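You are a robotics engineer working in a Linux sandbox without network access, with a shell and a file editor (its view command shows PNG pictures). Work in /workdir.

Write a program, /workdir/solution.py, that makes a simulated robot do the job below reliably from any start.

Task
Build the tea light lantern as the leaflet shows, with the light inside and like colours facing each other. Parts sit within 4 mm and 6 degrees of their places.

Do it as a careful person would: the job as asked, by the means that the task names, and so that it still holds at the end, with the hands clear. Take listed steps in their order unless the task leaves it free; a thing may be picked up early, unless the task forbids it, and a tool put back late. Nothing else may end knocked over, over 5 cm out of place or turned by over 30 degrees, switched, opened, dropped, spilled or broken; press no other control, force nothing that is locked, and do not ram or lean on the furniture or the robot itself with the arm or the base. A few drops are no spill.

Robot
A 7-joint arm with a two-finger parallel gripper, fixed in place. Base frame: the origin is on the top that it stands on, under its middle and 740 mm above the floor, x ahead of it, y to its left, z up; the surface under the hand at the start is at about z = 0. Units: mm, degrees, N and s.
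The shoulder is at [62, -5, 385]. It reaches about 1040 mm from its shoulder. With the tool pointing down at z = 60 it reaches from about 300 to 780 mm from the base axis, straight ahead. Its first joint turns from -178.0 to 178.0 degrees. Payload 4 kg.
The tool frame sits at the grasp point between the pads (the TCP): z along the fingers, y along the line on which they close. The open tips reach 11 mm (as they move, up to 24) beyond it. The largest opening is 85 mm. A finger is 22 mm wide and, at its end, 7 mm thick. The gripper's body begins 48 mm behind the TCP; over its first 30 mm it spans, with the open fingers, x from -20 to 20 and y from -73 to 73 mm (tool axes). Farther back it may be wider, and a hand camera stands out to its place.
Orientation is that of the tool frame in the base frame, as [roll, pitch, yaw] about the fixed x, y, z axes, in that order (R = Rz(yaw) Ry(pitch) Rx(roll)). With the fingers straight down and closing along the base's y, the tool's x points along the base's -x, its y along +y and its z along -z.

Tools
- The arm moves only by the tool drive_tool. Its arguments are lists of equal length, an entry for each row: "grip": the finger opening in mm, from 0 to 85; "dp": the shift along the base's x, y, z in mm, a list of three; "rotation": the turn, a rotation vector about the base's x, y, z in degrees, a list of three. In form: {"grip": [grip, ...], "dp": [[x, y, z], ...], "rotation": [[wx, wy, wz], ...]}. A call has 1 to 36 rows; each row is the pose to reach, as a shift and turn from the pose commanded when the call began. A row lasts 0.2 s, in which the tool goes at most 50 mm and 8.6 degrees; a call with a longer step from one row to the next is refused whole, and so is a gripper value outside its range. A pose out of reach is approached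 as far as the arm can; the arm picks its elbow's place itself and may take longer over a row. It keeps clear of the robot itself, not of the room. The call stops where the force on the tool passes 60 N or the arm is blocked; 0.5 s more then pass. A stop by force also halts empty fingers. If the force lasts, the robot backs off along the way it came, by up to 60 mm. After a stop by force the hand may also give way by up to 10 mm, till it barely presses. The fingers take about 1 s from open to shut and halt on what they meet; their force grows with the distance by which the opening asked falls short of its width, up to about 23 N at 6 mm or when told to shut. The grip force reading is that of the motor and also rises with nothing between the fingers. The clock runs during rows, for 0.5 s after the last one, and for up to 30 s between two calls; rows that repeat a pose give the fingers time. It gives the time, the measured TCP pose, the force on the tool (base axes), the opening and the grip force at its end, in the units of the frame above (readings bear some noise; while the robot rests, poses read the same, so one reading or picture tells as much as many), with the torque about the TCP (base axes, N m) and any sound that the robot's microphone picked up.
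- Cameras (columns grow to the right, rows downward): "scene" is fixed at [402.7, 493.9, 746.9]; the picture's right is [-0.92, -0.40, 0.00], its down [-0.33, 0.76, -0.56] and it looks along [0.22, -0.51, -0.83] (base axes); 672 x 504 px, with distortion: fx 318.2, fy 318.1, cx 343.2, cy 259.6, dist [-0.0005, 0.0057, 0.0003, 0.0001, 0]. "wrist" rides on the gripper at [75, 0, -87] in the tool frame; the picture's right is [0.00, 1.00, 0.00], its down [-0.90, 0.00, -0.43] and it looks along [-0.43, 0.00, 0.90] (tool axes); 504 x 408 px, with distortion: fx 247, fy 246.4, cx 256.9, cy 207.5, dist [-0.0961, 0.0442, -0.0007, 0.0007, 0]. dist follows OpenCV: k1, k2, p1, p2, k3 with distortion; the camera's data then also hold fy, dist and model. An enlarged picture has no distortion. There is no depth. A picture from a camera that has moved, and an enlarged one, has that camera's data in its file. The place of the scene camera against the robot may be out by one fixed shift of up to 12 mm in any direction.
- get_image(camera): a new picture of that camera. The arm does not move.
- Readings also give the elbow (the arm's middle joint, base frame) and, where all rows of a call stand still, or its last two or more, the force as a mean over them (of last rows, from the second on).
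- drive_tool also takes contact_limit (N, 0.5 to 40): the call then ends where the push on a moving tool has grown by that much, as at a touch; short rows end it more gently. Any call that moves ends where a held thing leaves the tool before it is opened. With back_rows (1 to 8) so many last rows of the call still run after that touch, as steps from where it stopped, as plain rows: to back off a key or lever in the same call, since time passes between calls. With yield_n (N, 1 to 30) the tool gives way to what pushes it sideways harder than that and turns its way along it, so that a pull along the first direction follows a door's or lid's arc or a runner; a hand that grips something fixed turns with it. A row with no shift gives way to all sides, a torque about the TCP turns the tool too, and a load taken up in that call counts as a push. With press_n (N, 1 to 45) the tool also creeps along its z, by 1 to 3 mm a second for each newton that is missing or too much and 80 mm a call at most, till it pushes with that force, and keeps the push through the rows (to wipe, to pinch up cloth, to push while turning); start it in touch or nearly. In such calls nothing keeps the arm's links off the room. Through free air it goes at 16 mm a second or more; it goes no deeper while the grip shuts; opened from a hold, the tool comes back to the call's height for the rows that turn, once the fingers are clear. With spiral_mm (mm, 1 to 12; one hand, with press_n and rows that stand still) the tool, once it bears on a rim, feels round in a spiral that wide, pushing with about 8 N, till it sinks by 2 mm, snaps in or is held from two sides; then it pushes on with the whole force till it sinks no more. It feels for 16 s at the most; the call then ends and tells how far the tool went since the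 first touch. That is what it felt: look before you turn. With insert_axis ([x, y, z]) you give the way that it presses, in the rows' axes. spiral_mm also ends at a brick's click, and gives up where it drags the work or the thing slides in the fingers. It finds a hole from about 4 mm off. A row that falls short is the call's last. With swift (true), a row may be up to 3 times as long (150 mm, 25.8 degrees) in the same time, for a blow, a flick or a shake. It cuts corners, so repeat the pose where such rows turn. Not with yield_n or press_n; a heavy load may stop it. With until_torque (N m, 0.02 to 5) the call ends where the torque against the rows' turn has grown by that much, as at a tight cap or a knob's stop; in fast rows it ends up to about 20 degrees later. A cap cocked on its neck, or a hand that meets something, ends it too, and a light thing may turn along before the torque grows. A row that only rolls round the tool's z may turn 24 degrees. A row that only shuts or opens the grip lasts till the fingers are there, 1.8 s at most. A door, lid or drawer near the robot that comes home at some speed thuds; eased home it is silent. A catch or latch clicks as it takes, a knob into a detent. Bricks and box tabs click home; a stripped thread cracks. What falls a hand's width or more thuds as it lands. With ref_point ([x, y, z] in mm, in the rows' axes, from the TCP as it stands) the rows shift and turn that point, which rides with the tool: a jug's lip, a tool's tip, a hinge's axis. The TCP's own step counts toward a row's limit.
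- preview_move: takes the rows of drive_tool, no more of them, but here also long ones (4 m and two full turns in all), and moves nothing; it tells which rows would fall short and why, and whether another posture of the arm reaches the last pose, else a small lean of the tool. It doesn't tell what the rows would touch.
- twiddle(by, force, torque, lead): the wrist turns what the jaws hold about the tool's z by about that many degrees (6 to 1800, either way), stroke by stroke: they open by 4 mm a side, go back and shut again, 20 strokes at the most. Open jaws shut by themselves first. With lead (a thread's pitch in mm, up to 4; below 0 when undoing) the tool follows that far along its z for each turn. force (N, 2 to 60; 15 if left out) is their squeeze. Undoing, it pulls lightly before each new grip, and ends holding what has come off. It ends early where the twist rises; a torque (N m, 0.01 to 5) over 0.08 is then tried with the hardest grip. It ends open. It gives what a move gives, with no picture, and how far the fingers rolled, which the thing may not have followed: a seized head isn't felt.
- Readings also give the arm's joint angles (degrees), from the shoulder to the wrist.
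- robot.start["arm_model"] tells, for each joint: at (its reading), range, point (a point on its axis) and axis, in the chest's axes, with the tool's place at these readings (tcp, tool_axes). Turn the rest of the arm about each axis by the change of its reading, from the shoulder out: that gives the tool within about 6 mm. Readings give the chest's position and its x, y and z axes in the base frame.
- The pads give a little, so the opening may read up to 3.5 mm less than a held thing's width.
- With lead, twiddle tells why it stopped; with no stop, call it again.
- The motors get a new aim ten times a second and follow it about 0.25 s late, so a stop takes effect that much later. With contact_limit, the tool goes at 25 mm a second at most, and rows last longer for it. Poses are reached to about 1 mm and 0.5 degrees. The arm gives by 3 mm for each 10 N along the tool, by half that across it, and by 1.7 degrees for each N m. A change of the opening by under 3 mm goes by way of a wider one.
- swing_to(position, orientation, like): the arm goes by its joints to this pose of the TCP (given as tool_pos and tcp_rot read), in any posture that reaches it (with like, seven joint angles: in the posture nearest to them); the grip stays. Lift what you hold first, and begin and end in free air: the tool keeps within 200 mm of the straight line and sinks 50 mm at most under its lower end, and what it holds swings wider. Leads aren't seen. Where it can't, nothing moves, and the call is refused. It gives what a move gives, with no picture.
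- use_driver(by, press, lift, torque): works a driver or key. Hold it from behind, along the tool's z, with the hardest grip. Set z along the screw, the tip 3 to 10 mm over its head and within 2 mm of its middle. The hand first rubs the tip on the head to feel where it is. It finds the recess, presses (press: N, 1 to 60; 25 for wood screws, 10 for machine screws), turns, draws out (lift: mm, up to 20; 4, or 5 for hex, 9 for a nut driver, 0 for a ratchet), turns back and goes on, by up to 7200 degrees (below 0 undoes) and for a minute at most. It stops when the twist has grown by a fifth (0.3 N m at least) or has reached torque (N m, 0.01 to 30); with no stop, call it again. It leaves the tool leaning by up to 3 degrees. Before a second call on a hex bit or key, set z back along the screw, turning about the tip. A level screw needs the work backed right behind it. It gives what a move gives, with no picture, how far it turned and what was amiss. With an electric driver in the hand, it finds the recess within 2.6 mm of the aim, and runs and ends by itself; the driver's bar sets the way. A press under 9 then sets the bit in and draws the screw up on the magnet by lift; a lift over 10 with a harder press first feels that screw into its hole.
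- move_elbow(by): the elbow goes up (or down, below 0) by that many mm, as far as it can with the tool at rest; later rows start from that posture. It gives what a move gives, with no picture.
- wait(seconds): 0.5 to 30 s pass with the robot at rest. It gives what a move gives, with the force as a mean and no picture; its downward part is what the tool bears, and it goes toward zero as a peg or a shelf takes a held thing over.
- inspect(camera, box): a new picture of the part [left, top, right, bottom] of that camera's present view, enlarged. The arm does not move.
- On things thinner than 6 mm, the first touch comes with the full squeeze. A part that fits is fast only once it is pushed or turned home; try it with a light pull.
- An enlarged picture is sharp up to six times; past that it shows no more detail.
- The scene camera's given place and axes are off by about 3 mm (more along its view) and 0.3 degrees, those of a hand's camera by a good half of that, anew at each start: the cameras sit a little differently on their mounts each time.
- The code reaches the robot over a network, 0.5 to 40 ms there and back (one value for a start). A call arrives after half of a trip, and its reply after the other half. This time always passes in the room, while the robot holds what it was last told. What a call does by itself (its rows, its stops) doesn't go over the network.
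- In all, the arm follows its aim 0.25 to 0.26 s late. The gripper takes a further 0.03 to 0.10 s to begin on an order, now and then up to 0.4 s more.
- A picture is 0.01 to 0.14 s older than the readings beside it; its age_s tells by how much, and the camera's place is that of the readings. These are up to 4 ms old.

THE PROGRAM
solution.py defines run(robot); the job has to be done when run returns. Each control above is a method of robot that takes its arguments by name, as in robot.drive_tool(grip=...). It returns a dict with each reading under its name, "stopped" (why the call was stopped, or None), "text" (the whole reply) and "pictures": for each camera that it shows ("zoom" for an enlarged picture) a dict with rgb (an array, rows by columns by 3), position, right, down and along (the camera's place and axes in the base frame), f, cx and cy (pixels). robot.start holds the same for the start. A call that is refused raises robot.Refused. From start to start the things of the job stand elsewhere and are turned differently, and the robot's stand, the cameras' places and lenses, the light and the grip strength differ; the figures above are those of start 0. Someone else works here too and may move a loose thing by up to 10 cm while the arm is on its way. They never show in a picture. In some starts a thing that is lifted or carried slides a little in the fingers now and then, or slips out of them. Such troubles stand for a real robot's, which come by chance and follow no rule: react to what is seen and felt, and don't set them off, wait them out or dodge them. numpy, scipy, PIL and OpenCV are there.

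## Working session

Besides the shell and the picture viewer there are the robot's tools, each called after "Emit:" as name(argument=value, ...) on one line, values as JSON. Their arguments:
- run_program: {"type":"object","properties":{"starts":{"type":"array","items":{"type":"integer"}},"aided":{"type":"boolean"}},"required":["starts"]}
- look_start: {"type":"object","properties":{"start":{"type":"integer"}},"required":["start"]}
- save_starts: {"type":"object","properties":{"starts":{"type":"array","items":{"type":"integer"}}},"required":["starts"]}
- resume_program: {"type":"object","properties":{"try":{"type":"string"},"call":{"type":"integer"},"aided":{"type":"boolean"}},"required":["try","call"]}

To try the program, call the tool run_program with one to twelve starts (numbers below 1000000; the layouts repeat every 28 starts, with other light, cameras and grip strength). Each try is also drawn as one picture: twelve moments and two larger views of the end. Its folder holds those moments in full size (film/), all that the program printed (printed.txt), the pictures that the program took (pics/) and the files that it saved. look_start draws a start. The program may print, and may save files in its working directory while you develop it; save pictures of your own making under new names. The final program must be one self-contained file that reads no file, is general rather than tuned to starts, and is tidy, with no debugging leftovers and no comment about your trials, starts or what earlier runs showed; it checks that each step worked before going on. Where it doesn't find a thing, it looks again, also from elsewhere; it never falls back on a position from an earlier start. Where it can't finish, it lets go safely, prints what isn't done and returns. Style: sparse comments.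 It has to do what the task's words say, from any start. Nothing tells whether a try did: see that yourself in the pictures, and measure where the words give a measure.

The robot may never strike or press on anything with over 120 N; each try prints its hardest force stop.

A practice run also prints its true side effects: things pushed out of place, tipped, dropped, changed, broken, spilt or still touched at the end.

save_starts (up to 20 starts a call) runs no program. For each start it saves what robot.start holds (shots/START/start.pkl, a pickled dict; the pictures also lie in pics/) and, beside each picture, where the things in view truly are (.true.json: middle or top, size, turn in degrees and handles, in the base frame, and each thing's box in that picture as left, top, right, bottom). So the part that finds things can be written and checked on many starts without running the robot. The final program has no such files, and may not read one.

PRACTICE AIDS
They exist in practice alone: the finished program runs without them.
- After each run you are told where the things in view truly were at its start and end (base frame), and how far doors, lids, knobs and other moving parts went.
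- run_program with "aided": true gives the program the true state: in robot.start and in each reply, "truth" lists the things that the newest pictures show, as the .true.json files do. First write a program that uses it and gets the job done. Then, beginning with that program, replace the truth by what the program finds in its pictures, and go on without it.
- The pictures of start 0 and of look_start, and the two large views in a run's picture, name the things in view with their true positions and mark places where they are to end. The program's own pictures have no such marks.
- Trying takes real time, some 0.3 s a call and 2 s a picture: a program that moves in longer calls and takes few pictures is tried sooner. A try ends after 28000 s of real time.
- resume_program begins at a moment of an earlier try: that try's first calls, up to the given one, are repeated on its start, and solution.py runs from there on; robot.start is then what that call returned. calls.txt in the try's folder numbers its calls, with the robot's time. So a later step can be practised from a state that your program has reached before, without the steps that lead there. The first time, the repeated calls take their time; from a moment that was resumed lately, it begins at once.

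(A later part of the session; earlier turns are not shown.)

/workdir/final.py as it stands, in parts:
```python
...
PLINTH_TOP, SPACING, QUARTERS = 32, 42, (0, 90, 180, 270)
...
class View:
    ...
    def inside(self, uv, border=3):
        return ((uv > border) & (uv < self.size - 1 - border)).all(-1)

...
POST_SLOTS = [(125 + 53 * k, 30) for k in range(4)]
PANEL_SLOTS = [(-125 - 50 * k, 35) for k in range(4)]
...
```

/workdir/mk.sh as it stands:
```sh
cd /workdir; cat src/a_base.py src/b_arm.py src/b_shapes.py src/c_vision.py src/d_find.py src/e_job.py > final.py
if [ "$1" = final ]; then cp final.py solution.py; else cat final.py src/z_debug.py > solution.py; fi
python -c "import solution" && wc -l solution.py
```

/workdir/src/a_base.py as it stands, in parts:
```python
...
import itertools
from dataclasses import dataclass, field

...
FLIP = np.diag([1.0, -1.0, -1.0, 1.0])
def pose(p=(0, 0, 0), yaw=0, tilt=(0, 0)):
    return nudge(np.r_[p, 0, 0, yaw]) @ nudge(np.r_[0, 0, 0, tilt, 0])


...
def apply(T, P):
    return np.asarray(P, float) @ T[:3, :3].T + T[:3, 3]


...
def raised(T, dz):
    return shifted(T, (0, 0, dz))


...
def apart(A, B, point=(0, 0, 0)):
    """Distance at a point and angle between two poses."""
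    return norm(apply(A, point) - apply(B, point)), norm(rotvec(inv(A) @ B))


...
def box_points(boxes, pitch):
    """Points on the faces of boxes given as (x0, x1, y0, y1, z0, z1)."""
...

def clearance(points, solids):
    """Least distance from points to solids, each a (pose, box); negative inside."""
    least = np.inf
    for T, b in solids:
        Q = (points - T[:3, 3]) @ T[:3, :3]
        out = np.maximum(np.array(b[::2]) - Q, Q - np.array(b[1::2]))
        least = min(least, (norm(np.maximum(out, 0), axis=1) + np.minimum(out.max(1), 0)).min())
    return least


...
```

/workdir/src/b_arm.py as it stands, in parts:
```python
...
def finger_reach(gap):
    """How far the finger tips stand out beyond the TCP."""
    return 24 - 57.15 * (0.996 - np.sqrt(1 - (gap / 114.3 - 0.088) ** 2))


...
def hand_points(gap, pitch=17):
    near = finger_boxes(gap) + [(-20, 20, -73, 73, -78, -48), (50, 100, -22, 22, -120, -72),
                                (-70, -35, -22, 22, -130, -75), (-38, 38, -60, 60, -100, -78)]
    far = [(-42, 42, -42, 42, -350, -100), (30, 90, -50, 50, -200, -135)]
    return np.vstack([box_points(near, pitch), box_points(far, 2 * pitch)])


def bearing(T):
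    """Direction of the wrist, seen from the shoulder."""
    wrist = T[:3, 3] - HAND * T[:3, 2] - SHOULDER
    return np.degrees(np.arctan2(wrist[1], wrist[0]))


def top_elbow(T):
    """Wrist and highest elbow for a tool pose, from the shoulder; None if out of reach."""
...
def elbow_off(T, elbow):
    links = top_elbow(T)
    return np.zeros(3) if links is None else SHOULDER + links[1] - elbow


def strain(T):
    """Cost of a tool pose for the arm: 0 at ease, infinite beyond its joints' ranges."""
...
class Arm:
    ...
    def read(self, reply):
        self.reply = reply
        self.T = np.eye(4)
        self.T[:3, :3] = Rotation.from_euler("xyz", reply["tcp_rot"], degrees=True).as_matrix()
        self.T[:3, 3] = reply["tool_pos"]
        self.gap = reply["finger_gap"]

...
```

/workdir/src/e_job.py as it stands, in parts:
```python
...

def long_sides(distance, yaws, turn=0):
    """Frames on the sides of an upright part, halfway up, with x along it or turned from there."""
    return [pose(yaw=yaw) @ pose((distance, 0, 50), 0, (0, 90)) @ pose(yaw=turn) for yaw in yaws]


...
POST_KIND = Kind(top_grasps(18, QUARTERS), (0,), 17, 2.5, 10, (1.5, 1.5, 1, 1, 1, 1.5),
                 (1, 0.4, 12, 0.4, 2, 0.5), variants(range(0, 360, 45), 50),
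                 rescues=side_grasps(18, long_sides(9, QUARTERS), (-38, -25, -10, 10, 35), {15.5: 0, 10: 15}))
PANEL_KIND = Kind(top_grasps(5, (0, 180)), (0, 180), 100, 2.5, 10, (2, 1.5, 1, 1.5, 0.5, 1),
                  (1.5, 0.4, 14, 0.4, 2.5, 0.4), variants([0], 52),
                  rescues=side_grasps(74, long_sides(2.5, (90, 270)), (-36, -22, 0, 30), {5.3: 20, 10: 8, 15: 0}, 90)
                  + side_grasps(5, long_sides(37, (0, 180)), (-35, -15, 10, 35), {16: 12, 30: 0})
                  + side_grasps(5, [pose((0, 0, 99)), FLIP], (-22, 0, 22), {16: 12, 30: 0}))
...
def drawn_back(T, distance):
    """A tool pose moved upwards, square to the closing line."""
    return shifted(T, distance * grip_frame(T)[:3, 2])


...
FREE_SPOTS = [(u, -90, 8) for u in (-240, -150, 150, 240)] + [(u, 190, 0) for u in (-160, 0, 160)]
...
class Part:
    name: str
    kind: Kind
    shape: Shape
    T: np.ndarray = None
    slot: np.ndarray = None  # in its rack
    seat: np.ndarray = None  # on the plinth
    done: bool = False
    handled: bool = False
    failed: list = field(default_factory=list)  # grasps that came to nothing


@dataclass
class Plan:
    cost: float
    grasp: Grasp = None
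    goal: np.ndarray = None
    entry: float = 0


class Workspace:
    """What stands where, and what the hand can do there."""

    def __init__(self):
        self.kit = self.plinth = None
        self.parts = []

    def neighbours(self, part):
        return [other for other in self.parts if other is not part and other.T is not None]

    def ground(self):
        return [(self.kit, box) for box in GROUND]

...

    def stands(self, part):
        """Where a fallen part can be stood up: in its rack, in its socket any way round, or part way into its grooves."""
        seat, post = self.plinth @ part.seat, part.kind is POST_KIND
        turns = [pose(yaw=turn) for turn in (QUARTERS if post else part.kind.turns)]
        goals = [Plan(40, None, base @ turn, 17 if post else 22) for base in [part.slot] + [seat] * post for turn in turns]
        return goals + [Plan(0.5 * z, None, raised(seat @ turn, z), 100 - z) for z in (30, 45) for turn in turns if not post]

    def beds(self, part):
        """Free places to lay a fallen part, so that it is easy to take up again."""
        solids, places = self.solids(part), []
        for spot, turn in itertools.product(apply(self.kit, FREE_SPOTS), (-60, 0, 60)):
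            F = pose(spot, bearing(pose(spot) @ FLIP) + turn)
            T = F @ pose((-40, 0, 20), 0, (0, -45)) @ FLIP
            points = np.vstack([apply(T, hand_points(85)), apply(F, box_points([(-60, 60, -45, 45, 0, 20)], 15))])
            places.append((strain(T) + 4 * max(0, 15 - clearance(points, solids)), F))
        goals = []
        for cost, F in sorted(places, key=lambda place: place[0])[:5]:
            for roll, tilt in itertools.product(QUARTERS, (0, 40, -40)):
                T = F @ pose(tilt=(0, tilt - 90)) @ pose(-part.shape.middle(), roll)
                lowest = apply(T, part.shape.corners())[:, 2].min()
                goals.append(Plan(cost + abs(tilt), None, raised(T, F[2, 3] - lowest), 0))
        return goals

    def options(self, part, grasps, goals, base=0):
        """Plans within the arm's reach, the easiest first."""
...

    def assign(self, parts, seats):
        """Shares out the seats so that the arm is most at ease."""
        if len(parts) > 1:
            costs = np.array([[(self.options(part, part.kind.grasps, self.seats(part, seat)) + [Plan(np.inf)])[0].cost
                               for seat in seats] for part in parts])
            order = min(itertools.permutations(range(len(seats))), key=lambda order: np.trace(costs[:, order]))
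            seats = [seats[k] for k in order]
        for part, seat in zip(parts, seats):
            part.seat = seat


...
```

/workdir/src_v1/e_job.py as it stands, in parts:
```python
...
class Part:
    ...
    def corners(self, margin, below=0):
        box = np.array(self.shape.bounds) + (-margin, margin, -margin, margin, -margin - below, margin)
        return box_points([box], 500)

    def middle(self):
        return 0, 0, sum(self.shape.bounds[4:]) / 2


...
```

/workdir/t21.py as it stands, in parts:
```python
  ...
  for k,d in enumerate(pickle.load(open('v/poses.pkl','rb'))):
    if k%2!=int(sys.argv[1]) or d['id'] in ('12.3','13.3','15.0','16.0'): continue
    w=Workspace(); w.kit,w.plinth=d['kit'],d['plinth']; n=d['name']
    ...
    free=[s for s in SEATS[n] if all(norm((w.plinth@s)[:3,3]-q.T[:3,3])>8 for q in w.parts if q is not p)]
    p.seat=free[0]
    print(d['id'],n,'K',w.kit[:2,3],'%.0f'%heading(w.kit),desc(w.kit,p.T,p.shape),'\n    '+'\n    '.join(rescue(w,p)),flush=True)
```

View /workdir/v/a.png

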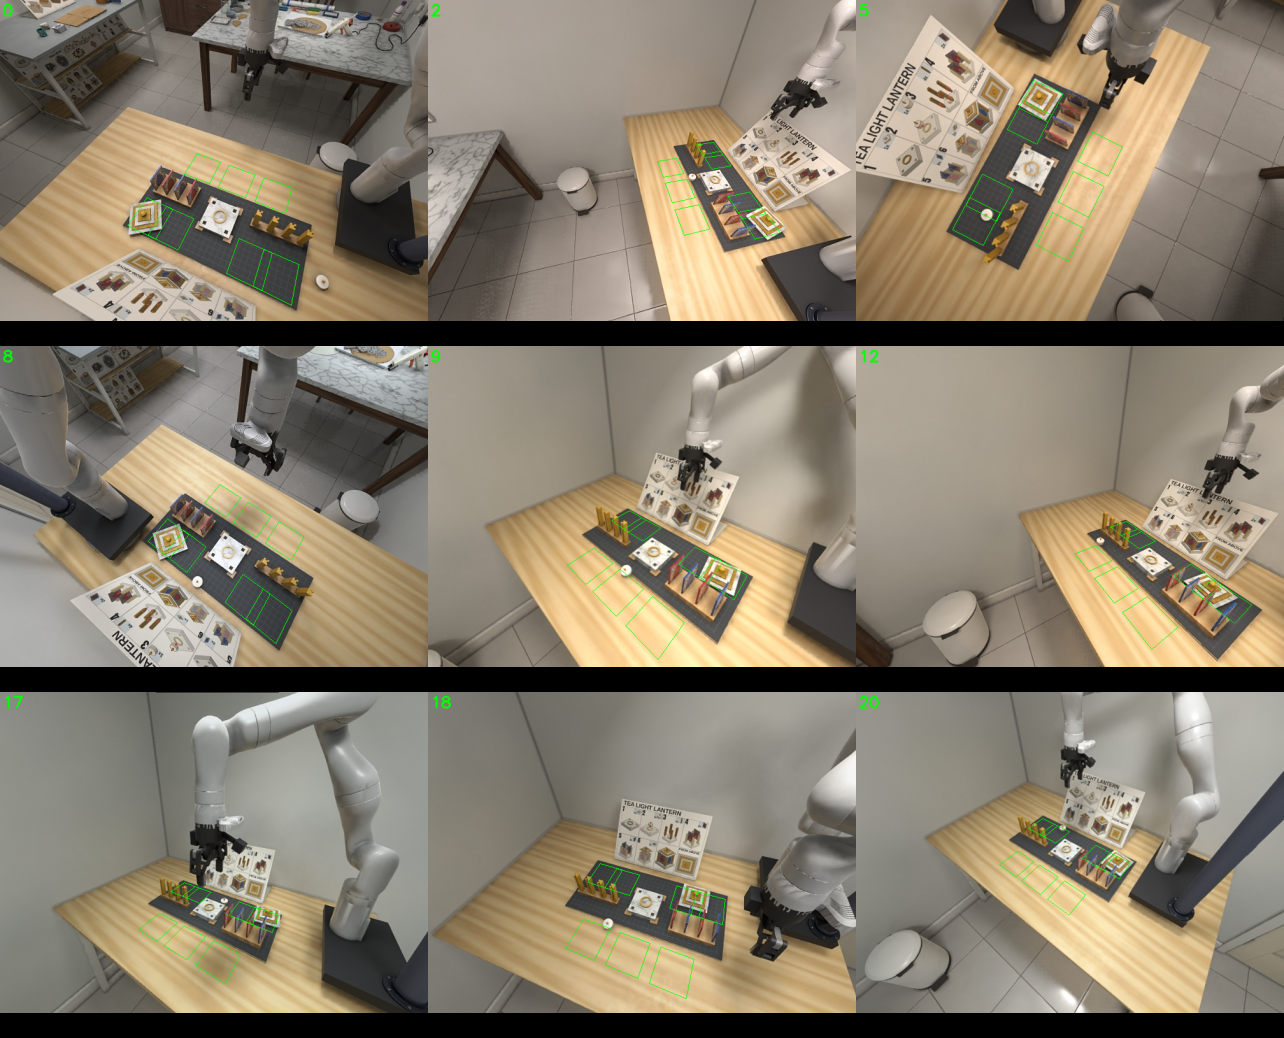

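```bash
cd /workdir; python - <<'EOF'
import re
s=open('src/e_job.py').read()
a=s.index('    def beds(self, part):'); b=s.index('    def assign(self')
new='''    def beds(self, part, onward):
        """Free places to lay a fallen part, costed by how easy it is to go `onward` from there."""
        def lying(F, roll=0, tilt=0):
            T = F @ pose(tilt=(0, tilt - 90)) @ pose(-part.shape.middle(), roll)
            return raised(T, F[2, 3] - apply(T, part.shape.corners())[:, 2].min())

        solids, goals = self.solids(part), []
        for spot, turn in itertools.product(apply(self.kit, FREE_SPOTS), range(-60, 61, 30)):
            F = pose(spot, bearing(pose(spot) @ FLIP) + turn)
            if clearance(apply(F, box_points([(-60, 60, -45, 45, 0, 20)], 15)), solids) > 10:
                cost = onward(lying(F))
                goals += [Plan(cost + abs(tilt), None, lying(F, roll, tilt), 0)
                          for roll, tilt in itertools.product(QUARTERS, (0, 40, -40))]
        return sorted(goals, key=lambda to: to.cost)[:60]

    def crowding(self, T, opening, solids):
        """Cost of the hand's nearness to things; its finger tips may just touch what is under them."""
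        points = hand_points(opening, 6)
        tips = points[:, 2] > finger_reach(opening) - 12
        points = apply(T, points) + np.outer(tips, (0, 0, 3))
        room = clearance(points, solids, 12)
        return 0.3 * (12 - room) ** 2 + 60 * max(0, 2.5 - clearance(points, self.ground(), room))

    def plan(self, part):
        """The grasp and goal that leave the arm most at ease and the hand most room."""
        kind, solids = part.kind, self.solids(part)

        def picking(T, grasp):
            palm = hand_points(grasp.opening, 6)
            palm = apply(grasp.T, palm[palm[:, 2] < -46])
            return (60 * (1 - clearance(palm, [(np.eye(4), box) for box in part.shape.hull], 1))
                    + max(self.crowding(drawn_back(T @ grasp.T, d), gap, solids)
                          for d, gap in ((0, grasp.width), (0, grasp.opening), (30, grasp.opening))))

        @functools.cache
        def placing(grasp, goals):
            best = Plan(np.inf)
            for cost, to in sorted(((placing_strain(grasp, to), to) for to in goals), key=lambda option: option[0]):
                if cost < best.cost:
                    cost += self.crowding(to.goal @ grasp.T, grasp.opening, solids)
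                    best = min(best, Plan(cost, grasp, to.goal, to.entry), key=lambda plan: plan.cost)
            return best

        def easiest(T, grasps, goals, base, best):
            costs = [(base + picking_strain(T, grasp) + (part.setbacks(grasp) if T is part.T else 0), grasp)
                     for grasp in grasps]
            for cost, grasp in sorted(costs, key=lambda option: option[0]):
                if cost < best.cost and cost + placing(grasp, goals).cost < best.cost:
                    plan = placing(grasp, goals)
                    best = min(best, replace(plan, cost=cost + plan.cost + picking(T, grasp)), key=lambda plan: plan.cost)
            return best

        seats = self.seats(part, part.seat)
        best = easiest(part.T, kind.grasps, tuple(seats), 0, Plan(np.inf))
        if best.cost > 100 and kind.rescues:
            uprights = tuple(seats + self.stands(part))
            best = easiest(part.T, kind.rescues, uprights, 100, best)
            if best.cost > 200:
                beds = self.beds(part, lambda T: easiest(T, kind.rescues, uprights, 0, Plan(300)).cost)
                best = easiest(part.T, kind.rescues, tuple(beds), 170, best)
        return best

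'''
s=s[:a]+new+s[b:]
s=s.replace('''            costs = np.array([[(self.options(part, part.kind.grasps, self.seats(part, seat)) + [Plan(np.inf)])[0].cost
                               for seat in seats] for part in parts])
''','''            costs = np.array([[min(picking_strain(part.T, grasp) + placing_strain(grasp, to)
                                   for grasp in part.kind.grasps for to in self.seats(part, seat))
                               for seat in seats] for part in parts])
''')
s=s.replace('''    failed: list = field(default_factory=list)  # grasps that came to nothing


@dataclass
class Plan:
    cost: float
    grasp: Grasp = None
    goal: np.ndarray = None
    entry: float = 0
''','''    failed: list = field(default_factory=list)  # grasps that came to nothing

    def setbacks(self, grasp):
        return 25 * max(0, sum(max(apart(grasp.T, other.T)) < 18 for other in self.failed) - 1)


@dataclass(eq=False)
class Plan:
    cost: float
    grasp: Grasp = None
    goal: np.ndarray = None
    entry: float = 0


def picking_strain(T, grasp):
    cost = grasp.cost + strain(T @ grasp.T)
    return cost + strain(drawn_back(T @ grasp.T, 85)) if cost < np.inf else cost


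def placing_strain(grasp, to):
    cost = to.cost + strain(to.goal @ grasp.T)
    return cost + strain(raised(to.goal @ grasp.T, to.entry + 40)) if cost < np.inf else cost
''')
s=s.replace('''def long_sides(distance, yaws, turn=0):
    """Frames on the sides of an upright part, halfway up, with x along it or turned from there."""
    return [pose(yaw=yaw) @ pose((distance, 0, 50), 0, (0, 90)) @ pose(yaw=turn) for yaw in yaws]''','''def long_sides(distance, yaws):
    """Frames on the sides of an upright part, halfway up, with x down along it."""
    return [pose(yaw=yaw) @ pose((distance, 0, 50), 0, (0, 90)) for yaw in yaws]''')
open('src/e_job.py','w').write(s)

s=open('src/a_base.py').read()
s=s.replace("from dataclasses import dataclass, field","from dataclasses import dataclass, field, replace")
s=s.replace('''def clearance(points, solids):
    """Least distance from points to solids, each a (pose, box); negative inside."""
    least = np.inf
    for T, b in solids:
        Q = (points - T[:3, 3]) @ T[:3, :3]
        out = np.maximum(np.array(b[::2]) - Q, Q - np.array(b[1::2]))
        least = min(least, (norm(np.maximum(out, 0), axis=1) + np.minimum(out.max(1), 0)).min())
    return least
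''','''def clearance(points, solids, least=1000):
    """Least distance from points to solids, each a (pose, box); negative inside."""
    for T, b in solids:
        Q = T[:3, :3].T @ points.T - (T[:3, 3] @ T[:3, :3])[:, None]
        out = np.maximum(np.c_[b[::2],] - Q, Q - np.c_[b[1::2],])
        out = out[:, out.max(0) < least]
        least = (norm(np.maximum(out, 0), axis=0) + np.minimum(out.max(0), 0)).min(initial=least)
    return least
''').replace("np.c_[b[::2],] - Q, Q - np.c_[b[1::2],]","np.array(b)[::2, None] - Q, Q - np.array(b)[1::2, None]")
open('src/a_base.py','w').write(s)
s=open('src/b_arm.py').read()
s=s.replace('''    links = top_elbow(T)
    if links is None or T[2, 2] > -0.2:
        return np.inf
''','''    links = top_elbow(T) if T[2, 2] < -0.2 else None
    if links is None:
        return np.inf
''')
open('src/b_arm.py','w').write(s)
EOF
sh mk.sh; export OMP_NUM_THREADS=1 OPENBLAS_NUM_THREADS=1; (timeout 550 python t21.py 0 > /tmp/a.txt 2>&1 & timeout 550 python t21.py 1 > /tmp/b.txt 2>&1; wait); cat /tmp/a.txt /tmp/b.txt
```

```text
1466 solution.py
12.0 tea light K [550.  85.] -0 [149.  71.  26.] z[ 0.  0. 10.] y[-6. -8.  0.] 
    [28 std at[ 2. -2. 30.] lean 25>25 SEAT e6 m12 7.4s]
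12.2 post K [550.  85.] -0 [118.  -0.  17.] z[-10.   1.  -0.] y[ 1. 10. -0.] 
    [203 w18 at[25.  0. 84.] lean 15>75 [-42. -42.  74.] z[ 0.  0. 10.] y[-10.   0.   0.] e17 m12 4.7s]
    [2 std at[ 0.  0. 79.] lean 0>0 SEAT e17 m12 0.0s]
12.4 red panel K [550.  85.] -0 [-81. -84.  25.] z[-4. -9. -3.] y[  1.   3. -10.] 
    [237 w74s at[ -0. -14.  43.] lean 32>15 [160. 190.   3.] z[-8.  6.  0.] y[ -0.   0. -10.] e0 m12 6.7s]
    [147 w74s at[ -0. -15.  84.] lean 30>60 [  0. -42. 127.] z[-0.  0. 10.] y[-0. 10. -0.] e55 m12 2.1s]
12.6 blue panel K [550.  85.] -0 [-127.   36.   48.] z[9. 1. 3.] y[ 3.  0. -9.] 
    [131 w74 at[-0. -4. 93.] lean 40>30 [ 42.   0. 112.] z[-0.  0. 10.] y[10.  0.  0.] e70 m12 0.1s]
12.8 roof K [550.  85.] -0 [-178.  -78.   33.] z[-0. -0. 10.] y[10. -2.  0.] 
    [3 std at[-0.  0. 57.] lean 5>5 SEAT e8 m12 0.1s]
13.1 red panel K [500. 235.] -0 [-123.   36.   79.] z[-0. -0. 10.] y[10. -2.  0.] 
    [1 std at[ 0.  0. 79.] lean 0>0 SEAT e100 m12 0.0s]
14.1 post K [499. 265.] 180 [122.  -2.  66.] z[-0.  0. 10.] y[-7.  7. -0.] 
    [1 std at[ 0.  0. 79.] lean 0>0 SEAT e17 m12 0.0s]
14.3 red panel K [499. 265.] 180 [ -2. 177.   4.] z[-8. -6.  0.] y[  1.  -1. -10.] 
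    [342 w74s at[ -0. -14.  79.] lean 15>75 [ -0. -42. 127.] z[ 0. -0. 10.] y[ -0. -10.  -0.] e55 m12 6.4s]
14.5 blue panel K [499. 265.] 180 [-175.   35.   58.] z[ 0.  0. 10.] y[10.  0. -0.] 
    [3 std at[ 0.  0. 79.] lean 1>0 SEAT e100 m12 0.0s]
14.7 roof K [499. 265.] 180 [-247.  -95.   33.] z[-0. -0. 10.] y[10.  1.  0.] 
    [9 std at[-1.  1. 58.] lean 15>15 SEAT e8 m12 0.1s]
15.1 red panel K [450. 184.] -0 [-113.   -7.   44.] z[-7. -7. -0.] y[-7.  7. -3.] 
    [516 w5 at[33.  0. 69.] lean 21>15 [160. 190.  37.] z[-9.  4.  0.] y[4. 9. 0.] e0 m12 7.6s]
    [51 std at[ 0.  0. 79.] lean 65>25 SEAT e100 m12 0.1s]
15.4 blue panel K [450. 184.] -0 [-208.   29.   33.] z[10. -2. -1.] y[ 1.  1. 10.] 
    [271 w74s at[ 0. 15. 18.] lean 33>30 [160. 190.   3.] z[-9.  4.  0.] y[ 0. -0. 10.] e0 m12 7.9s]
    [176 w74s at[ 0. 15. 74.] lean 45>45 [-275.   34.   58.] z[ 0. -0. 10.] y[10. -0. -0.] e22 m12 0.9s]
    [33 std at[ 0.  0. 79.] lean 10>10 SEAT e100 m12 0.1s]
16.2 blue panel K [550. 135.] -0 [ 4. -1. 70.] z[-7.  1.  7.] y[ 7. -1.  7.] 
    [154 w5 at[  4.  -0. 109.] lean 45>15 SEAT e100 m12 1.5s]
17.1 red panel K [600.  85.] -0 [  7.  41. 155.] z[8. 1. 5.] y[  1. -10.  -0.] 
    [203 w5 at[ 9. -0. 94.] lean 12>45 [160. 190.  37.] z[-8.  6.  0.] y[6. 8. 0.] e0 m12 3.4s]
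    [46 std at[ 0.  0. 79.] lean 65>25 SEAT e100 m12 0.1s]
17.3 blue panel K [600.  85.] -0 [-102.   29.   38.] z[10.  1. -1.] y[ -1.  -1. -10.] 
    [247 w74s at[ -0. -14.  27.] lean 9>15 [-160.  190.    3.] z[-9.  4.  0.] y[ -0.   0. -10.] e0 m12 6.1s]
    [210 w74s at[ -0. -12.  50.] lean 0>0 [150. -90.  11.] z[-5. -9.  0.] y[ -0.  -0. -10.] e0 m12 7.3s]
    [208 w74s at[ -0. -15.  48.] lean 30>30 [240. -90.  11.] z[-10.   0.   0.] y[ -0.   0. -10.] e0 m12 8.0s]
    [206 w74s at[ -0. -15.  48.] lean 30>30 [240. -90.  11.] z[-10.   0.   0.] y[ -0.   0. -10.] e0 m12 6.7s]
17.5 roof K [600.  85.] -0 [  5.   0. 150.] z[-0.  0. 10.] y[-10.   0.  -0.] 
    [0 std at[ 0.  0. 57.] lean 1>0 SEAT e8 m12 0.1s]
12.1 post K [550.  85.] -0 [-62.  33.  41.] z[-10.  -1.  -0.] y[-0.  0. 10.] 
    [204 w18 at[ 0. 18. 60.] lean 3>0 [160. 190.   9.] z[-8.  6.  0.] y[ 0. -0. 10.] e0 m12 4.3s]
    [104 w18 at[ 0. 20. 78.] lean 30>60 SEAT e17 m12 0.4s]
12.5 red panel K [550.  85.] -0 [-31. -17.  48.] z[ 3. -9. -1.] y[ 1. -1. 10.] 
    [236 w74s at[ 0. 14. 27.] lean 9>15 [ -0. 190.   3.] z[-9. -5.  0.] y[ 0. -0. 10.] e0 m12 7.7s]
    [161 w74s at[ 0. 14. 79.] lean 15>75 [  0. -42. 127.] z[-0.  0. 10.] y[-0. 10. -0.] e55 m12 0.3s]
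12.7 blue panel K [550.  85.] -0 [-151.   23.   46.] z[10.  0.  3.] y[  3.  -0. -10.] 
    [137 w74 at[-0. -4. 93.] lean 43>30 [ 42.   0. 112.] z[-0.  0. 10.] y[10.  0.  0.] e70 m12 0.1s]
13.0 tea light K [500. 235.] -0 [ 14. -37.  54.] z[ 1. -2. 10.] y[ 3. -9. -2.] 
    [5 std at[ 0.  0. 29.] lean 12>0 SEAT e6 m12 1.0s]
13.2 blue panel K [500. 235.] -0 [-114.   18.   39.] z[10.  0. -0.] y[ 0.  1. 10.] 
    [231 w74s at[ 0. 14. 57.] lean 14>15 [150. -90.  11.] z[ -3. -10.   0.] y[ 0.  0. 10.] e0 m12 8.4s]
    [209 w74s at[ 0. 14. 43.] lean 15>15 [160. 190.   3.] z[-10.  -1.   0.] y[ 0. -0. 10.] e0 m12 11.0s]
    [189 w74s at[ 0. 15. 74.] lean 45>45 [-275.   35.   58.] z[ 0. -0. 10.] y[10. -0. -0.] e22 m12 0.3s]
    [3 std at[ 0.  0. 79.] lean 0>0 SEAT e100 m12 0.0s]
14.0 tea light K [499. 265.] 180 [-49. -97.  27.] z[-0.  0. 10.] y[-3.  9. -0.] 
    [5 std at[ 0.  0. 29.] lean 0>0 SEAT e6 m12 0.8s]
14.2 post K [499. 265.] 180 [177.  90.  18.] z[ 8.  6. -0.] y[ 6. -8.  0.] 
    [203 w18 at[20.  0. 64.] lean 15>15 [-160.  190.    9.] z[4. 9. 0.] y[ 9. -4.  0.] e0 m12 3.1s]
    [131 w18 at[18.  0. 97.] lean 45>45 SEAT e17 m12 0.6s]
14.4 red panel K [499. 265.] 180 [-126.   -5.   66.] z[10.  0. -0.] y[-0. 10. -0.] 
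    [143 w5 at[-33.   0.  81.] lean 15>75 [-124.   34.   58.] z[ 0.  0. 10.] y[10.  0. -0.] e22 m12 0.2s]
    [34 std at[ 0.  0. 79.] lean 25>25 SEAT e100 m12 0.2s]
14.6 blue panel K [499. 265.] 180 [104.  78.  24.] z[9. 4. 0.] y[  1.  -2. -10.] 
    [195 w74s at[ -0. -14.  93.] lean 22>15 [-160.  190.    3.] z[10.  1.  0.] y[  0.  -0. -10.] e0 m12 4.9s]
    [192 w74s at[ -0. -14.  43.] lean 15>15 [-160.  190.    3.] z[10.  1.  0.] y[  0.  -0. -10.] e0 m12 3.1s]
    [192 w74s at[ -0. -14.  43.] lean 15>15 [-160.  190.    3.] z[10.  1.  0.] y[  0.  -0. -10.] e0 m12 3.1s]
    [192 w74s at[ -0. -14.  43.] lean 15>15 [-160.  190.    3.] z[10.  1.  0.] y[  0.  -0. -10.] e0 m12 3.3s]
15.2 red panel K [450. 184.] -0 [-56. 108.  20.] z[ 3.  9. -3.] y[ -1.  -3. -10.] 
    [189 w74 at[-0. -9. 79.] lean 32>75 [  1. -41. 127.] z[-0. -0. 10.] y[  0. -10.  -0.] e55 m12 0.3s]
15.5 roof K [450. 184.] -0 [-139.  -75.   41.] z[ 0. -3. 10.] y[-10.  -1.  -0.] 
    [7 std at[-1. -1. 57.] lean 25>10 SEAT e8 m12 0.1s]
16.1 red panel K [550. 135.] -0 [-89.   2.  34.] z[ 8. -6.  0.] y[ -0.  -1. -10.] 
    [559 w74s at[ -0. -14.  27.] lean 16>15 [150. -90.  11.] z[-4. -9.  0.] y[ -0.  -0. -10.] e0 m12 10.7s]
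    [161 w74s at[ -0. -15.  84.] lean 30>60 [  0. -42. 126.] z[ 0.  0. 10.] y[-0. 10. -0.] e55 m12 2.5s]
17.0 tea light K [600.  85.] -0 [-13. -40.  54.] z[-0. -2. 10.] y[ 3. -9. -2.] 
    [5 std at[ 0.  0. 29.] lean 11>0 SEAT e6 m12 1.0s]
17.2 red panel K [600.  85.] -0 [-146.   38.   70.] z[-6.  0.  8.] y[8. 0. 6.] 
    [146 w74 at[ 0. 10. 74.] lean 7>45 [ -1. -41. 126.] z[-0.  0. 10.] y[ 0. 10. -0.] e55 m12 1.9s]
17.4 blue panel K [600.  85.] -0 [-107.   -0.   43.] z[-10.   0.   1.] y[ -1.  -1. -10.] 
    [213 w74s at[ -0. -14.  65.] lean 11>15 [240. -90.  11.] z[-10.   0.   0.] y[ -0.   0. -10.] e0 m12 4.7s]
    [206 w74s at[ -0. -15.  48.] lean 30>30 [240. -90.  11.] z[-10.   0.   0.] y[ -0.   0. -10.] e0 m12 4.4s]
    [206 w74s at[ -0. -15.  48.] lean 30>30 [240. -90.  11.] z[-10.   0.   0.] y[ -0.   0. -10.] e0 m12 5.7s]
    [206 w74s at[ -0. -15.  48.] lean 30>30 [240. -90.  11.] z[-10.   0.   0.] y[ -0.   0. -10.] e0 m12 4.3s]
```

```bash
cd /workdir; python - <<'EOF'
s=open('src/e_job.py').read()
s=s.replace('''                cost = onward(lying(F))
                goals += [Plan(cost + abs(tilt), None, lying(F, roll, tilt), 0)
                          for roll, tilt in itertools.product(QUARTERS, (0, 40, -40))]
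        return sorted(goals, key=lambda to: to.cost)[:60]
''','''                costs = [onward(lying(F, roll)) for roll in (0, 90)] * 2
                goals += [Plan(cost + abs(tilt), None, lying(F, roll, tilt), 0)
                          for roll, cost in zip(QUARTERS, costs) for tilt in (0, 40, -40) if cost < 300]
        return goals
''')
open('src/e_job.py','w').write(s)
EOF
sh mk.sh; export OMP_NUM_THREADS=1 OPENBLAS_NUM_THREADS=1; (timeout 550 python t21.py 0 > /tmp/a.txt 2>&1 & timeout 550 python t21.py 1 > /tmp/b.txt 2>&1; wait); cat /tmp/a.txt /tmp/b.txt | grep -v -A1 -E 'tea|roof' | grep -v '^--'
```

```text
1466 solution.py
    [28 std at[ 2. -2. 30.] lean 25>25 SEAT e6 m12 6.6s]
12.2 post K [550.  85.] -0 [118.  -0.  17.] z[-10.   1.  -0.] y[ 1. 10. -0.] 
    [203 w18 at[25.  0. 84.] lean 15>75 [-42. -42.  74.] z[ 0.  0. 10.] y[-10.   0.   0.] e17 m12 10.0s]
    [2 std at[ 0.  0. 79.] lean 0>0 SEAT e17 m12 0.0s]
12.4 red panel K [550.  85.] -0 [-81. -84.  25.] z[-4. -9. -3.] y[  1.   3. -10.] 
    [246 w74s at[ -0. -14.  43.] lean 32>15 [240. -90.  11.] z[-5.  9.  0.] y[  0.   0. -10.] e0 m12 16.7s]
    [147 w74s at[ -0. -15.  84.] lean 30>60 [  0. -42. 127.] z[-0.  0. 10.] y[-0. 10. -0.] e55 m12 2.4s]
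12.6 blue panel K [550.  85.] -0 [-127.   36.   48.] z[9. 1. 3.] y[ 3.  0. -9.] 
    [131 w74 at[-0. -4. 93.] lean 40>30 [ 42.   0. 112.] z[-0.  0. 10.] y[10.  0.  0.] e70 m12 0.1s]
12.8 roof K [550.  85.] -0 [-178.  -78.   33.] z[-0. -0. 10.] y[10. -2.  0.] 
    [3 std at[-0.  0. 57.] lean 5>5 SEAT e8 m12 0.1s]
13.1 red panel K [500. 235.] -0 [-123.   36.   79.] z[-0. -0. 10.] y[10. -2.  0.] 
    [1 std at[ 0.  0. 79.] lean 0>0 SEAT e100 m12 0.0s]
14.1 post K [499. 265.] 180 [122.  -2.  66.] z[-0.  0. 10.] y[-7.  7. -0.] 
    [1 std at[ 0.  0. 79.] lean 0>0 SEAT e17 m12 0.0s]
14.3 red panel K [499. 265.] 180 [ -2. 177.   4.] z[-8. -6.  0.] y[  1.  -1. -10.] 
    [342 w74s at[ -0. -14.  79.] lean 15>75 [ -0. -42. 127.] z[ 0. -0. 10.] y[ -0. -10.  -0.] e55 m12 10.9s]
14.5 blue panel K [499. 265.] 180 [-175.   35.   58.] z[ 0.  0. 10.] y[10.  0. -0.] 
    [3 std at[ 0.  0. 79.] lean 1>0 SEAT e100 m12 0.0s]
14.7 roof K [499. 265.] 180 [-247.  -95.   33.] z[-0. -0. 10.] y[10.  1.  0.] 
    [9 std at[-1.  1. 58.] lean 15>15 SEAT e8 m12 0.0s]
15.1 red panel K [450. 184.] -0 [-113.   -7.   44.] z[-7. -7. -0.] y[-7.  7. -3.] 
    [516 w5 at[33.  0. 69.] lean 21>15 [160. 190.  37.] z[-9.  4.  0.] y[4. 9. 0.] e0 m12 17.3s]
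    [51 std at[ 0.  0. 79.] lean 65>25 SEAT e100 m12 0.1s]
15.4 blue panel K [450. 184.] -0 [-208.   29.   33.] z[10. -2. -1.] y[ 1.  1. 10.] 
    [329 w74s at[ 0. 15. 18.] lean 33>30 [160. 190.   3.] z[-9.  4.  0.] y[ 0. -0. 10.] e0 m12 9.8s]
    [176 w74s at[ 0. 15. 74.] lean 45>45 [-275.   34.   58.] z[ 0. -0. 10.] y[10. -0. -0.] e22 m12 0.8s]
    [33 std at[ 0.  0. 79.] lean 10>10 SEAT e100 m12 0.1s]
16.2 blue panel K [550. 135.] -0 [ 4. -1. 70.] z[-7.  1.  7.] y[ 7. -1.  7.] 
    [154 w5 at[  4.  -0. 109.] lean 45>15 SEAT e100 m12 1.4s]
17.1 red panel K [600.  85.] -0 [  7.  41. 155.] z[8. 1. 5.] y[  1. -10.  -0.] 
    [203 w5 at[ 9. -0. 94.] lean 12>45 [160. 190.  37.] z[-8.  6.  0.] y[6. 8. 0.] e0 m12 10.4s]
    [46 std at[ 0.  0. 79.] lean 65>25 SEAT e100 m12 0.1s]
17.3 blue panel K [600.  85.] -0 [-102.   29.   38.] z[10.  1. -1.] y[ -1.  -1. -10.] 
    NONE
17.5 roof K [600.  85.] -0 [  5.   0. 150.] z[-0.  0. 10.] y[-10.   0.  -0.] 
    [0 std at[ 0.  0. 57.] lean 1>0 SEAT e8 m12 0.1s]
12.1 post K [550.  85.] -0 [-62.  33.  41.] z[-10.  -1.  -0.] y[-0.  0. 10.] 
    [181 w18 at[ 0. 18. 60.] lean 3>0 [160. 190.   9.] z[-8.  6.  0.] y[ 0. -0. 10.] e0 m12 11.0s]
    [104 w18 at[ 0. 20. 78.] lean 30>60 SEAT e17 m12 0.4s]
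12.5 red panel K [550.  85.] -0 [-31. -17.  48.] z[ 3. -9. -1.] y[ 1. -1. 10.] 
    [247 w74s at[ 0. 14. 27.] lean 9>15 [150. -90.  11.] z[-5. -9.  0.] y[ 0.  0. 10.] e0 m12 18.5s]
    [153 w74s at[ 0. 15. 84.] lean 30>60 [  0. -42. 127.] z[-0.  0. 10.] y[  0. -10.   0.] e55 m12 2.3s]
12.7 blue panel K [550.  85.] -0 [-151.   23.   46.] z[10.  0.  3.] y[  3.  -0. -10.] 
    [137 w74 at[-0. -4. 93.] lean 43>30 [ 42.   0. 112.] z[-0.  0. 10.] y[10.  0.  0.] e70 m12 0.2s]
13.0 tea light K [500. 235.] -0 [ 14. -37.  54.] z[ 1. -2. 10.] y[ 3. -9. -2.] 
    [5 std at[ 0.  0. 29.] lean 12>0 SEAT e6 m12 0.9s]
13.2 blue panel K [500. 235.] -0 [-114.   18.   39.] z[10.  0. -0.] y[ 0.  1. 10.] 
    [292 w74s at[ 0. 14. 57.] lean 14>15 [  0. 190.   3.] z[-10.   3.   0.] y[ 0. -0. 10.] e0 m12 12.1s]
    [183 w74s at[ 0. 15. 74.] lean 45>45 [-275.   35.   58.] z[ 0. -0. 10.] y[10. -0. -0.] e22 m12 1.1s]
    [3 std at[ 0.  0. 79.] lean 0>0 SEAT e100 m12 0.0s]
14.0 tea light K [499. 265.] 180 [-49. -97.  27.] z[-0.  0. 10.] y[-3.  9. -0.] 
    [5 std at[ 0.  0. 29.] lean 0>0 SEAT e6 m12 0.9s]
14.2 post K [499. 265.] 180 [177.  90.  18.] z[ 8.  6. -0.] y[ 6. -8.  0.] 
    [203 w18 at[20.  0. 64.] lean 15>15 [-160.  190.    9.] z[4. 9. 0.] y[ 9. -4.  0.] e0 m12 6.6s]
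    [131 w18 at[18.  0. 97.] lean 45>45 SEAT e17 m12 0.8s]
14.4 red panel K [499. 265.] 180 [-126.   -5.   66.] z[10.  0. -0.] y[-0. 10. -0.] 
    [143 w5 at[-33.   0.  81.] lean 15>75 [-124.   34.   58.] z[ 0.  0. 10.] y[10.  0. -0.] e22 m12 0.2s]
    [34 std at[ 0.  0. 79.] lean 25>25 SEAT e100 m12 0.3s]
14.6 blue panel K [499. 265.] 180 [104.  78.  24.] z[9. 4. 0.] y[  1.  -2. -10.] 
    [473 w74s at[ -0. -15.  88.] lean 35>30 [-160.  190.    3.] z[4. 9. 0.] y[  0.   0. -10.] e0 m12 8.8s]
    [242 w74s at[ -0. -15.  48.] lean 30>71 [-160.  190.   60.] z[8. 1. 6.] y[  1. -10.   0.] e0 m12 8.0s]
    [21 std at[ 0.  0. 79.] lean 20>30 SEAT e100 m12 0.0s]
15.2 red panel K [450. 184.] -0 [-56. 108.  20.] z[ 3.  9. -3.] y[ -1.  -3. -10.] 
    [189 w74 at[-0. -9. 79.] lean 32>75 [  1. -41. 127.] z[-0. -0. 10.] y[  0. -10.  -0.] e55 m12 0.3s]
15.5 roof K [450. 184.] -0 [-139.  -75.   41.] z[ 0. -3. 10.] y[-10.  -1.  -0.] 
    [7 std at[-1. -1. 57.] lean 25>10 SEAT e8 m12 0.1s]
16.1 red panel K [550. 135.] -0 [-89.   2.  34.] z[ 8. -6.  0.] y[ -0.  -1. -10.] 
    [572 w74s at[ -0. -14.  27.] lean 16>15 [  0. 190.   3.] z[-9.  4.  0.] y[ -0.   0. -10.] e0 m12 19.8s]
    [156 w74s at[ -0. -15.  84.] lean 30>60 [  0. -42. 126.] z[ 0.  0. 10.] y[-0. 10. -0.] e55 m12 2.2s]
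17.0 tea light K [600.  85.] -0 [-13. -40.  54.] z[-0. -2. 10.] y[ 3. -9. -2.] 
    [5 std at[ 0.  0. 29.] lean 11>0 SEAT e6 m12 0.8s]
17.2 red panel K [600.  85.] -0 [-146.   38.   70.] z[-6.  0.  8.] y[8. 0. 6.] 
    [146 w74 at[ 0. 10. 74.] lean 7>45 [ -1. -41. 126.] z[-0.  0. 10.] y[ 0. 10. -0.] e55 m12 1.3s]
17.4 blue panel K [600.  85.] -0 [-107.   -0.   43.] z[-10.   0.   1.] y[ -1.  -1. -10.] 
    [273 w74s at[ -0. -14.  79.] lean 11>15 [160. 190.   3.] z[-8.  6.  0.] y[ -0.   0. -10.] e0 m12 8.1s]
    [164 w74s at[ -0. -15.  74.] lean 45>45 [-276.   35.   58.] z[-0. -0. 10.] y[-10.   0.  -0.] e22 m12 0.6s]
    [7 std at[ 0.  0. 79.] lean 5>5 SEAT e100 m12 0.0s]
```

```bash
cd /workdir; python - <<'EOF'
s=open('src/e_job.py').read()
a=s.index('    def stands(self, part):'); b=s.index('    def beds(self')
s=s[:a]+'''    def stands(self, part):
        """Where a fallen part can be stood up: in the rack, in its socket any way round or high in its grooves."""
        seat, post = self.plinth @ part.seat, part.kind is POST_KIND
        turns = [pose(yaw=turn) for turn in (QUARTERS if post else part.kind.turns)]
        others = [(other.T, box) for other in self.neighbours(part) for box in other.shape.hull]
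        slots = [other.slot for other in self.parts if other.kind is part.kind
                 and clearance(apply(other.slot, box_points(part.shape.hull, 10)), others) > 5]
        goals = [Plan(40, None, base @ turn, 17 if post else 22) for base in slots + [seat] * post for turn in turns]
        if not post:
            goals += [Plan(0.5 * z, None, raised(seat @ turn, z), 100 - z) for z in (30, 45) for turn in turns]
        return goals

'''+s[b:]
s=s.replace("onward(lying(F, roll)) for roll in (0, 90)] * 2","onward(lying(F, roll)) for roll in (0, 90)] * 2")
open('src/e_job.py','w').write(s)
s=open('t21.py').read()
s=s.replace("    p.seat=free[0]\n","""    p.seat=free[0]
    for kind,sl in ((POST_KIND,[w.kit@pose((*x,28)) for x in POST_SLOTS]),(PANEL_KIND,[w.kit@pose((*x,8),90) for x in PANEL_SLOTS])):
        L=[q for q in w.parts if q.kind is kind]
        while len(L)<4: L.append(Part('x',kind,None)); w.parts.append(L[-1])
        for q,x in zip(L,sl): q.slot=x
""").replace("d['id'] in ('12.3','13.3','15.0','16.0')","d['id'] in ('12.3','13.3','15.0','16.0') or 'p' not in d['name']")
open('t21.py','w').write(s)
EOF
sh mk.sh; export OMP_NUM_THREADS=1 OPENBLAS_NUM_THREADS=1; (timeout 550 python t21.py 0 > /tmp/a.txt 2>&1 & timeout 550 python t21.py 1 > /tmp/b.txt 2>&1; wait); cat /tmp/a.txt /tmp/b.txt
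```

```text
1471 solution.py
12.2 post K [550.  85.] -0 [118.  -0.  17.] z[-10.   1.  -0.] y[ 1. 10. -0.] 
    [203 w18 at[25.  0. 84.] lean 15>75 [-42. -42.  74.] z[ 0.  0. 10.] y[-10.   0.   0.] e17 m12 7.8s]
    [2 std at[ 0.  0. 79.] lean 0>0 SEAT e17 m12 0.0s]
12.4 red panel K [550.  85.] -0 [-81. -84.  25.] z[-4. -9. -3.] y[  1.   3. -10.] 
    [246 w74s at[ -0. -14.  43.] lean 32>15 [240. -90.  11.] z[-5.  9.  0.] y[  0.   0. -10.] e0 m12 16.9s]
    [147 w74s at[ -0. -15.  84.] lean 30>60 [  0. -42. 127.] z[-0.  0. 10.] y[-0. 10. -0.] e55 m12 2.0s]
12.6 blue panel K [550.  85.] -0 [-127.   36.   48.] z[9. 1. 3.] y[ 3.  0. -9.] 
    [131 w74 at[-0. -4. 93.] lean 40>30 [ 42.   0. 112.] z[-0.  0. 10.] y[10.  0.  0.] e70 m12 0.1s]
13.1 red panel K [500. 235.] -0 [-123.   36.   79.] z[-0. -0. 10.] y[10. -2.  0.] 
    [1 std at[ 0.  0. 79.] lean 0>0 SEAT e100 m12 0.0s]
14.1 post K [499. 265.] 180 [122.  -2.  66.] z[-0.  0. 10.] y[-7.  7. -0.] 
    [1 std at[ 0.  0. 79.] lean 0>0 SEAT e17 m12 0.0s]
14.3 red panel K [499. 265.] 180 [ -2. 177.   4.] z[-8. -6.  0.] y[  1.  -1. -10.] 
    [342 w74s at[ -0. -14.  79.] lean 15>75 [ -0. -42. 127.] z[ 0. -0. 10.] y[ -0. -10.  -0.] e55 m12 11.5s]
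14.5 blue panel K [499. 265.] 180 [-175.   35.   58.] z[ 0.  0. 10.] y[10.  0. -0.] 
    [3 std at[ 0.  0. 79.] lean 1>0 SEAT e100 m12 0.0s]
15.1 red panel K [450. 184.] -0 [-113.   -7.   44.] z[-7. -7. -0.] y[-7.  7. -3.] 
    [516 w5 at[33.  0. 69.] lean 21>15 [160. 190.  37.] z[-9.  4.  0.] y[4. 9. 0.] e0 m12 16.3s]
    [51 std at[ 0.  0. 79.] lean 65>25 SEAT e100 m12 0.1s]
15.4 blue panel K [450. 184.] -0 [-208.   29.   33.] z[10. -2. -1.] y[ 1.  1. 10.] 
    [329 w74s at[ 0. 15. 18.] lean 33>30 [160. 190.   3.] z[-9.  4.  0.] y[ 0. -0. 10.] e0 m12 10.9s]
    [176 w74s at[ 0. 15. 74.] lean 45>45 [-275.   35.   58.] z[ 0.  0. 10.] y[10. -0.  0.] e22 m12 1.2s]
    [34 std at[ 0.  0. 79.] lean 10>10 SEAT e100 m12 0.1s]
16.2 blue panel K [550. 135.] -0 [ 4. -1. 70.] z[-7.  1.  7.] y[ 7. -1.  7.] 
    [154 w5 at[  4.  -0. 109.] lean 45>15 SEAT e100 m12 1.8s]
17.1 red panel K [600.  85.] -0 [  7.  41. 155.] z[8. 1. 5.] y[  1. -10.  -0.] 
    [203 w5 at[ 9. -0. 94.] lean 12>45 [160. 190.  37.] z[-8.  6.  0.] y[6. 8. 0.] e0 m12 12.9s]
    [46 std at[ 0.  0. 79.] lean 65>25 SEAT e100 m12 0.1s]
17.3 blue panel K [600.  85.] -0 [-102.   29.   38.] z[10.  1. -1.] y[ -1.  -1. -10.] 
    [523 w74s at[ -0. -14.  27.] lean 9>15 [ -0. 190.   3.] z[-8.  5.  0.] y[ -0.   0. -10.] e0 m12 9.0s]
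    [261 w74s at[ -0. -15.  84.] lean 30>71 [160. 190.  60.] z[-7. -3.  6.] y[-4.  9.  0.] e0 m12 12.9s]
    [18 std at[ 0.  0. 79.] lean 30>20 SEAT e100 m12 0.0s]
12.1 post K [550.  85.] -0 [-62.  33.  41.] z[-10.  -1.  -0.] y[-0.  0. 10.] 
    [181 w18 at[ 0. 18. 60.] lean 3>0 [160. 190.   9.] z[-8.  6.  0.] y[ 0. -0. 10.] e0 m12 7.9s]
    [104 w18 at[ 0. 20. 78.] lean 30>60 SEAT e17 m12 0.3s]
12.5 red panel K [550.  85.] -0 [-31. -17.  48.] z[ 3. -9. -1.] y[ 1. -1. 10.] 
    [247 w74s at[ 0. 14. 27.] lean 9>15 [150. -90.  11.] z[-5. -9.  0.] y[ 0.  0. 10.] e0 m12 19.0s]
    [153 w74s at[ 0. 15. 84.] lean 30>60 [  0. -42. 127.] z[-0.  0. 10.] y[  0. -10.   0.] e55 m12 2.1s]
12.7 blue panel K [550.  85.] -0 [-151.   23.   46.] z[10.  0.  3.] y[  3.  -0. -10.] 
    [137 w74 at[-0. -4. 93.] lean 43>30 [ 42.   0. 112.] z[-0.  0. 10.] y[10.  0.  0.] e70 m12 0.2s]
13.2 blue panel K [500. 235.] -0 [-114.   18.   39.] z[10.  0. -0.] y[ 0.  1. 10.] 
    [292 w74s at[ 0. 14. 57.] lean 14>15 [  0. 190.   3.] z[-10.   3.   0.] y[ 0. -0. 10.] e0 m12 13.1s]
    [183 w74s at[ 0. 15. 74.] lean 45>45 [-275.   35.   58.] z[ 0.  0. 10.] y[10. -0.  0.] e22 m12 1.8s]
    [3 std at[ 0.  0. 79.] lean 0>0 SEAT e100 m12 0.0s]
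14.2 post K [499. 265.] 180 [177.  90.  18.] z[ 8.  6. -0.] y[ 6. -8.  0.] 
    [203 w18 at[20.  0. 64.] lean 15>15 [-160.  190.    9.] z[4. 9. 0.] y[ 9. -4.  0.] e0 m12 5.5s]
    [131 w18 at[18.  0. 97.] lean 45>45 SEAT e17 m12 1.2s]
14.4 red panel K [499. 265.] 180 [-126.   -5.   66.] z[10.  0. -0.] y[-0. 10. -0.] 
    [143 w5 at[-33.   0.  81.] lean 15>75 [-125.   35.   58.] z[ 0.  0. 10.] y[10. -0.  0.] e22 m12 0.2s]
    [26 std at[ 0.  0. 79.] lean 0>0 SEAT e100 m12 0.2s]
14.6 blue panel K [499. 265.] 180 [104.  78.  24.] z[9. 4. 0.] y[  1.  -2. -10.] 
    [473 w74s at[ -0. -15.  88.] lean 35>30 [-160.  190.    3.] z[4. 9. 0.] y[  0.   0. -10.] e0 m12 9.1s]
    [242 w74s at[ -0. -15.  48.] lean 30>71 [-160.  190.   60.] z[8. 1. 6.] y[  1. -10.   0.] e0 m12 9.1s]
    [21 std at[ 0.  0. 79.] lean 20>30 SEAT e100 m12 0.0s]
15.2 red panel K [450. 184.] -0 [-56. 108.  20.] z[ 3.  9. -3.] y[ -1.  -3. -10.] 
    [189 w74 at[-0. -9. 79.] lean 32>75 [  1. -41. 127.] z[-0. -0. 10.] y[  0. -10.  -0.] e55 m12 0.3s]
16.1 red panel K [550. 135.] -0 [-89.   2.  34.] z[ 8. -6.  0.] y[ -0.  -1. -10.] 
    [572 w74s at[ -0. -14.  27.] lean 16>15 [  0. 190.   3.] z[-9.  4.  0.] y[ -0.   0. -10.] e0 m12 21.7s]
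    [156 w74s at[ -0. -15.  84.] lean 30>60 [  0. -42. 126.] z[ 0.  0. 10.] y[-0. 10. -0.] e55 m12 2.6s]
17.2 red panel K [600.  85.] -0 [-146.   38.   70.] z[-6.  0.  8.] y[8. 0. 6.] 
    [146 w74 at[ 0. 10. 74.] lean 7>45 [ -1. -41. 126.] z[-0.  0. 10.] y[ 0. 10. -0.] e55 m12 2.3s]
17.4 blue panel K [600.  85.] -0 [-107.   -0.   43.] z[-10.   0.   1.] y[ -1.  -1. -10.] 
    [273 w74s at[ -0. -14.  79.] lean 11>15 [160. 190.   3.] z[-8.  6.  0.] y[ -0.   0. -10.] e0 m12 10.2s]
    [164 w74s at[ -0. -15.  74.] lean 45>45 [-275.   35.   58.] z[ 0.  0. 10.] y[-10.   0.   0.] e22 m12 0.7s]
    [7 std at[ 0.  0. 79.] lean 5>5 SEAT e100 m12 0.0s]
```

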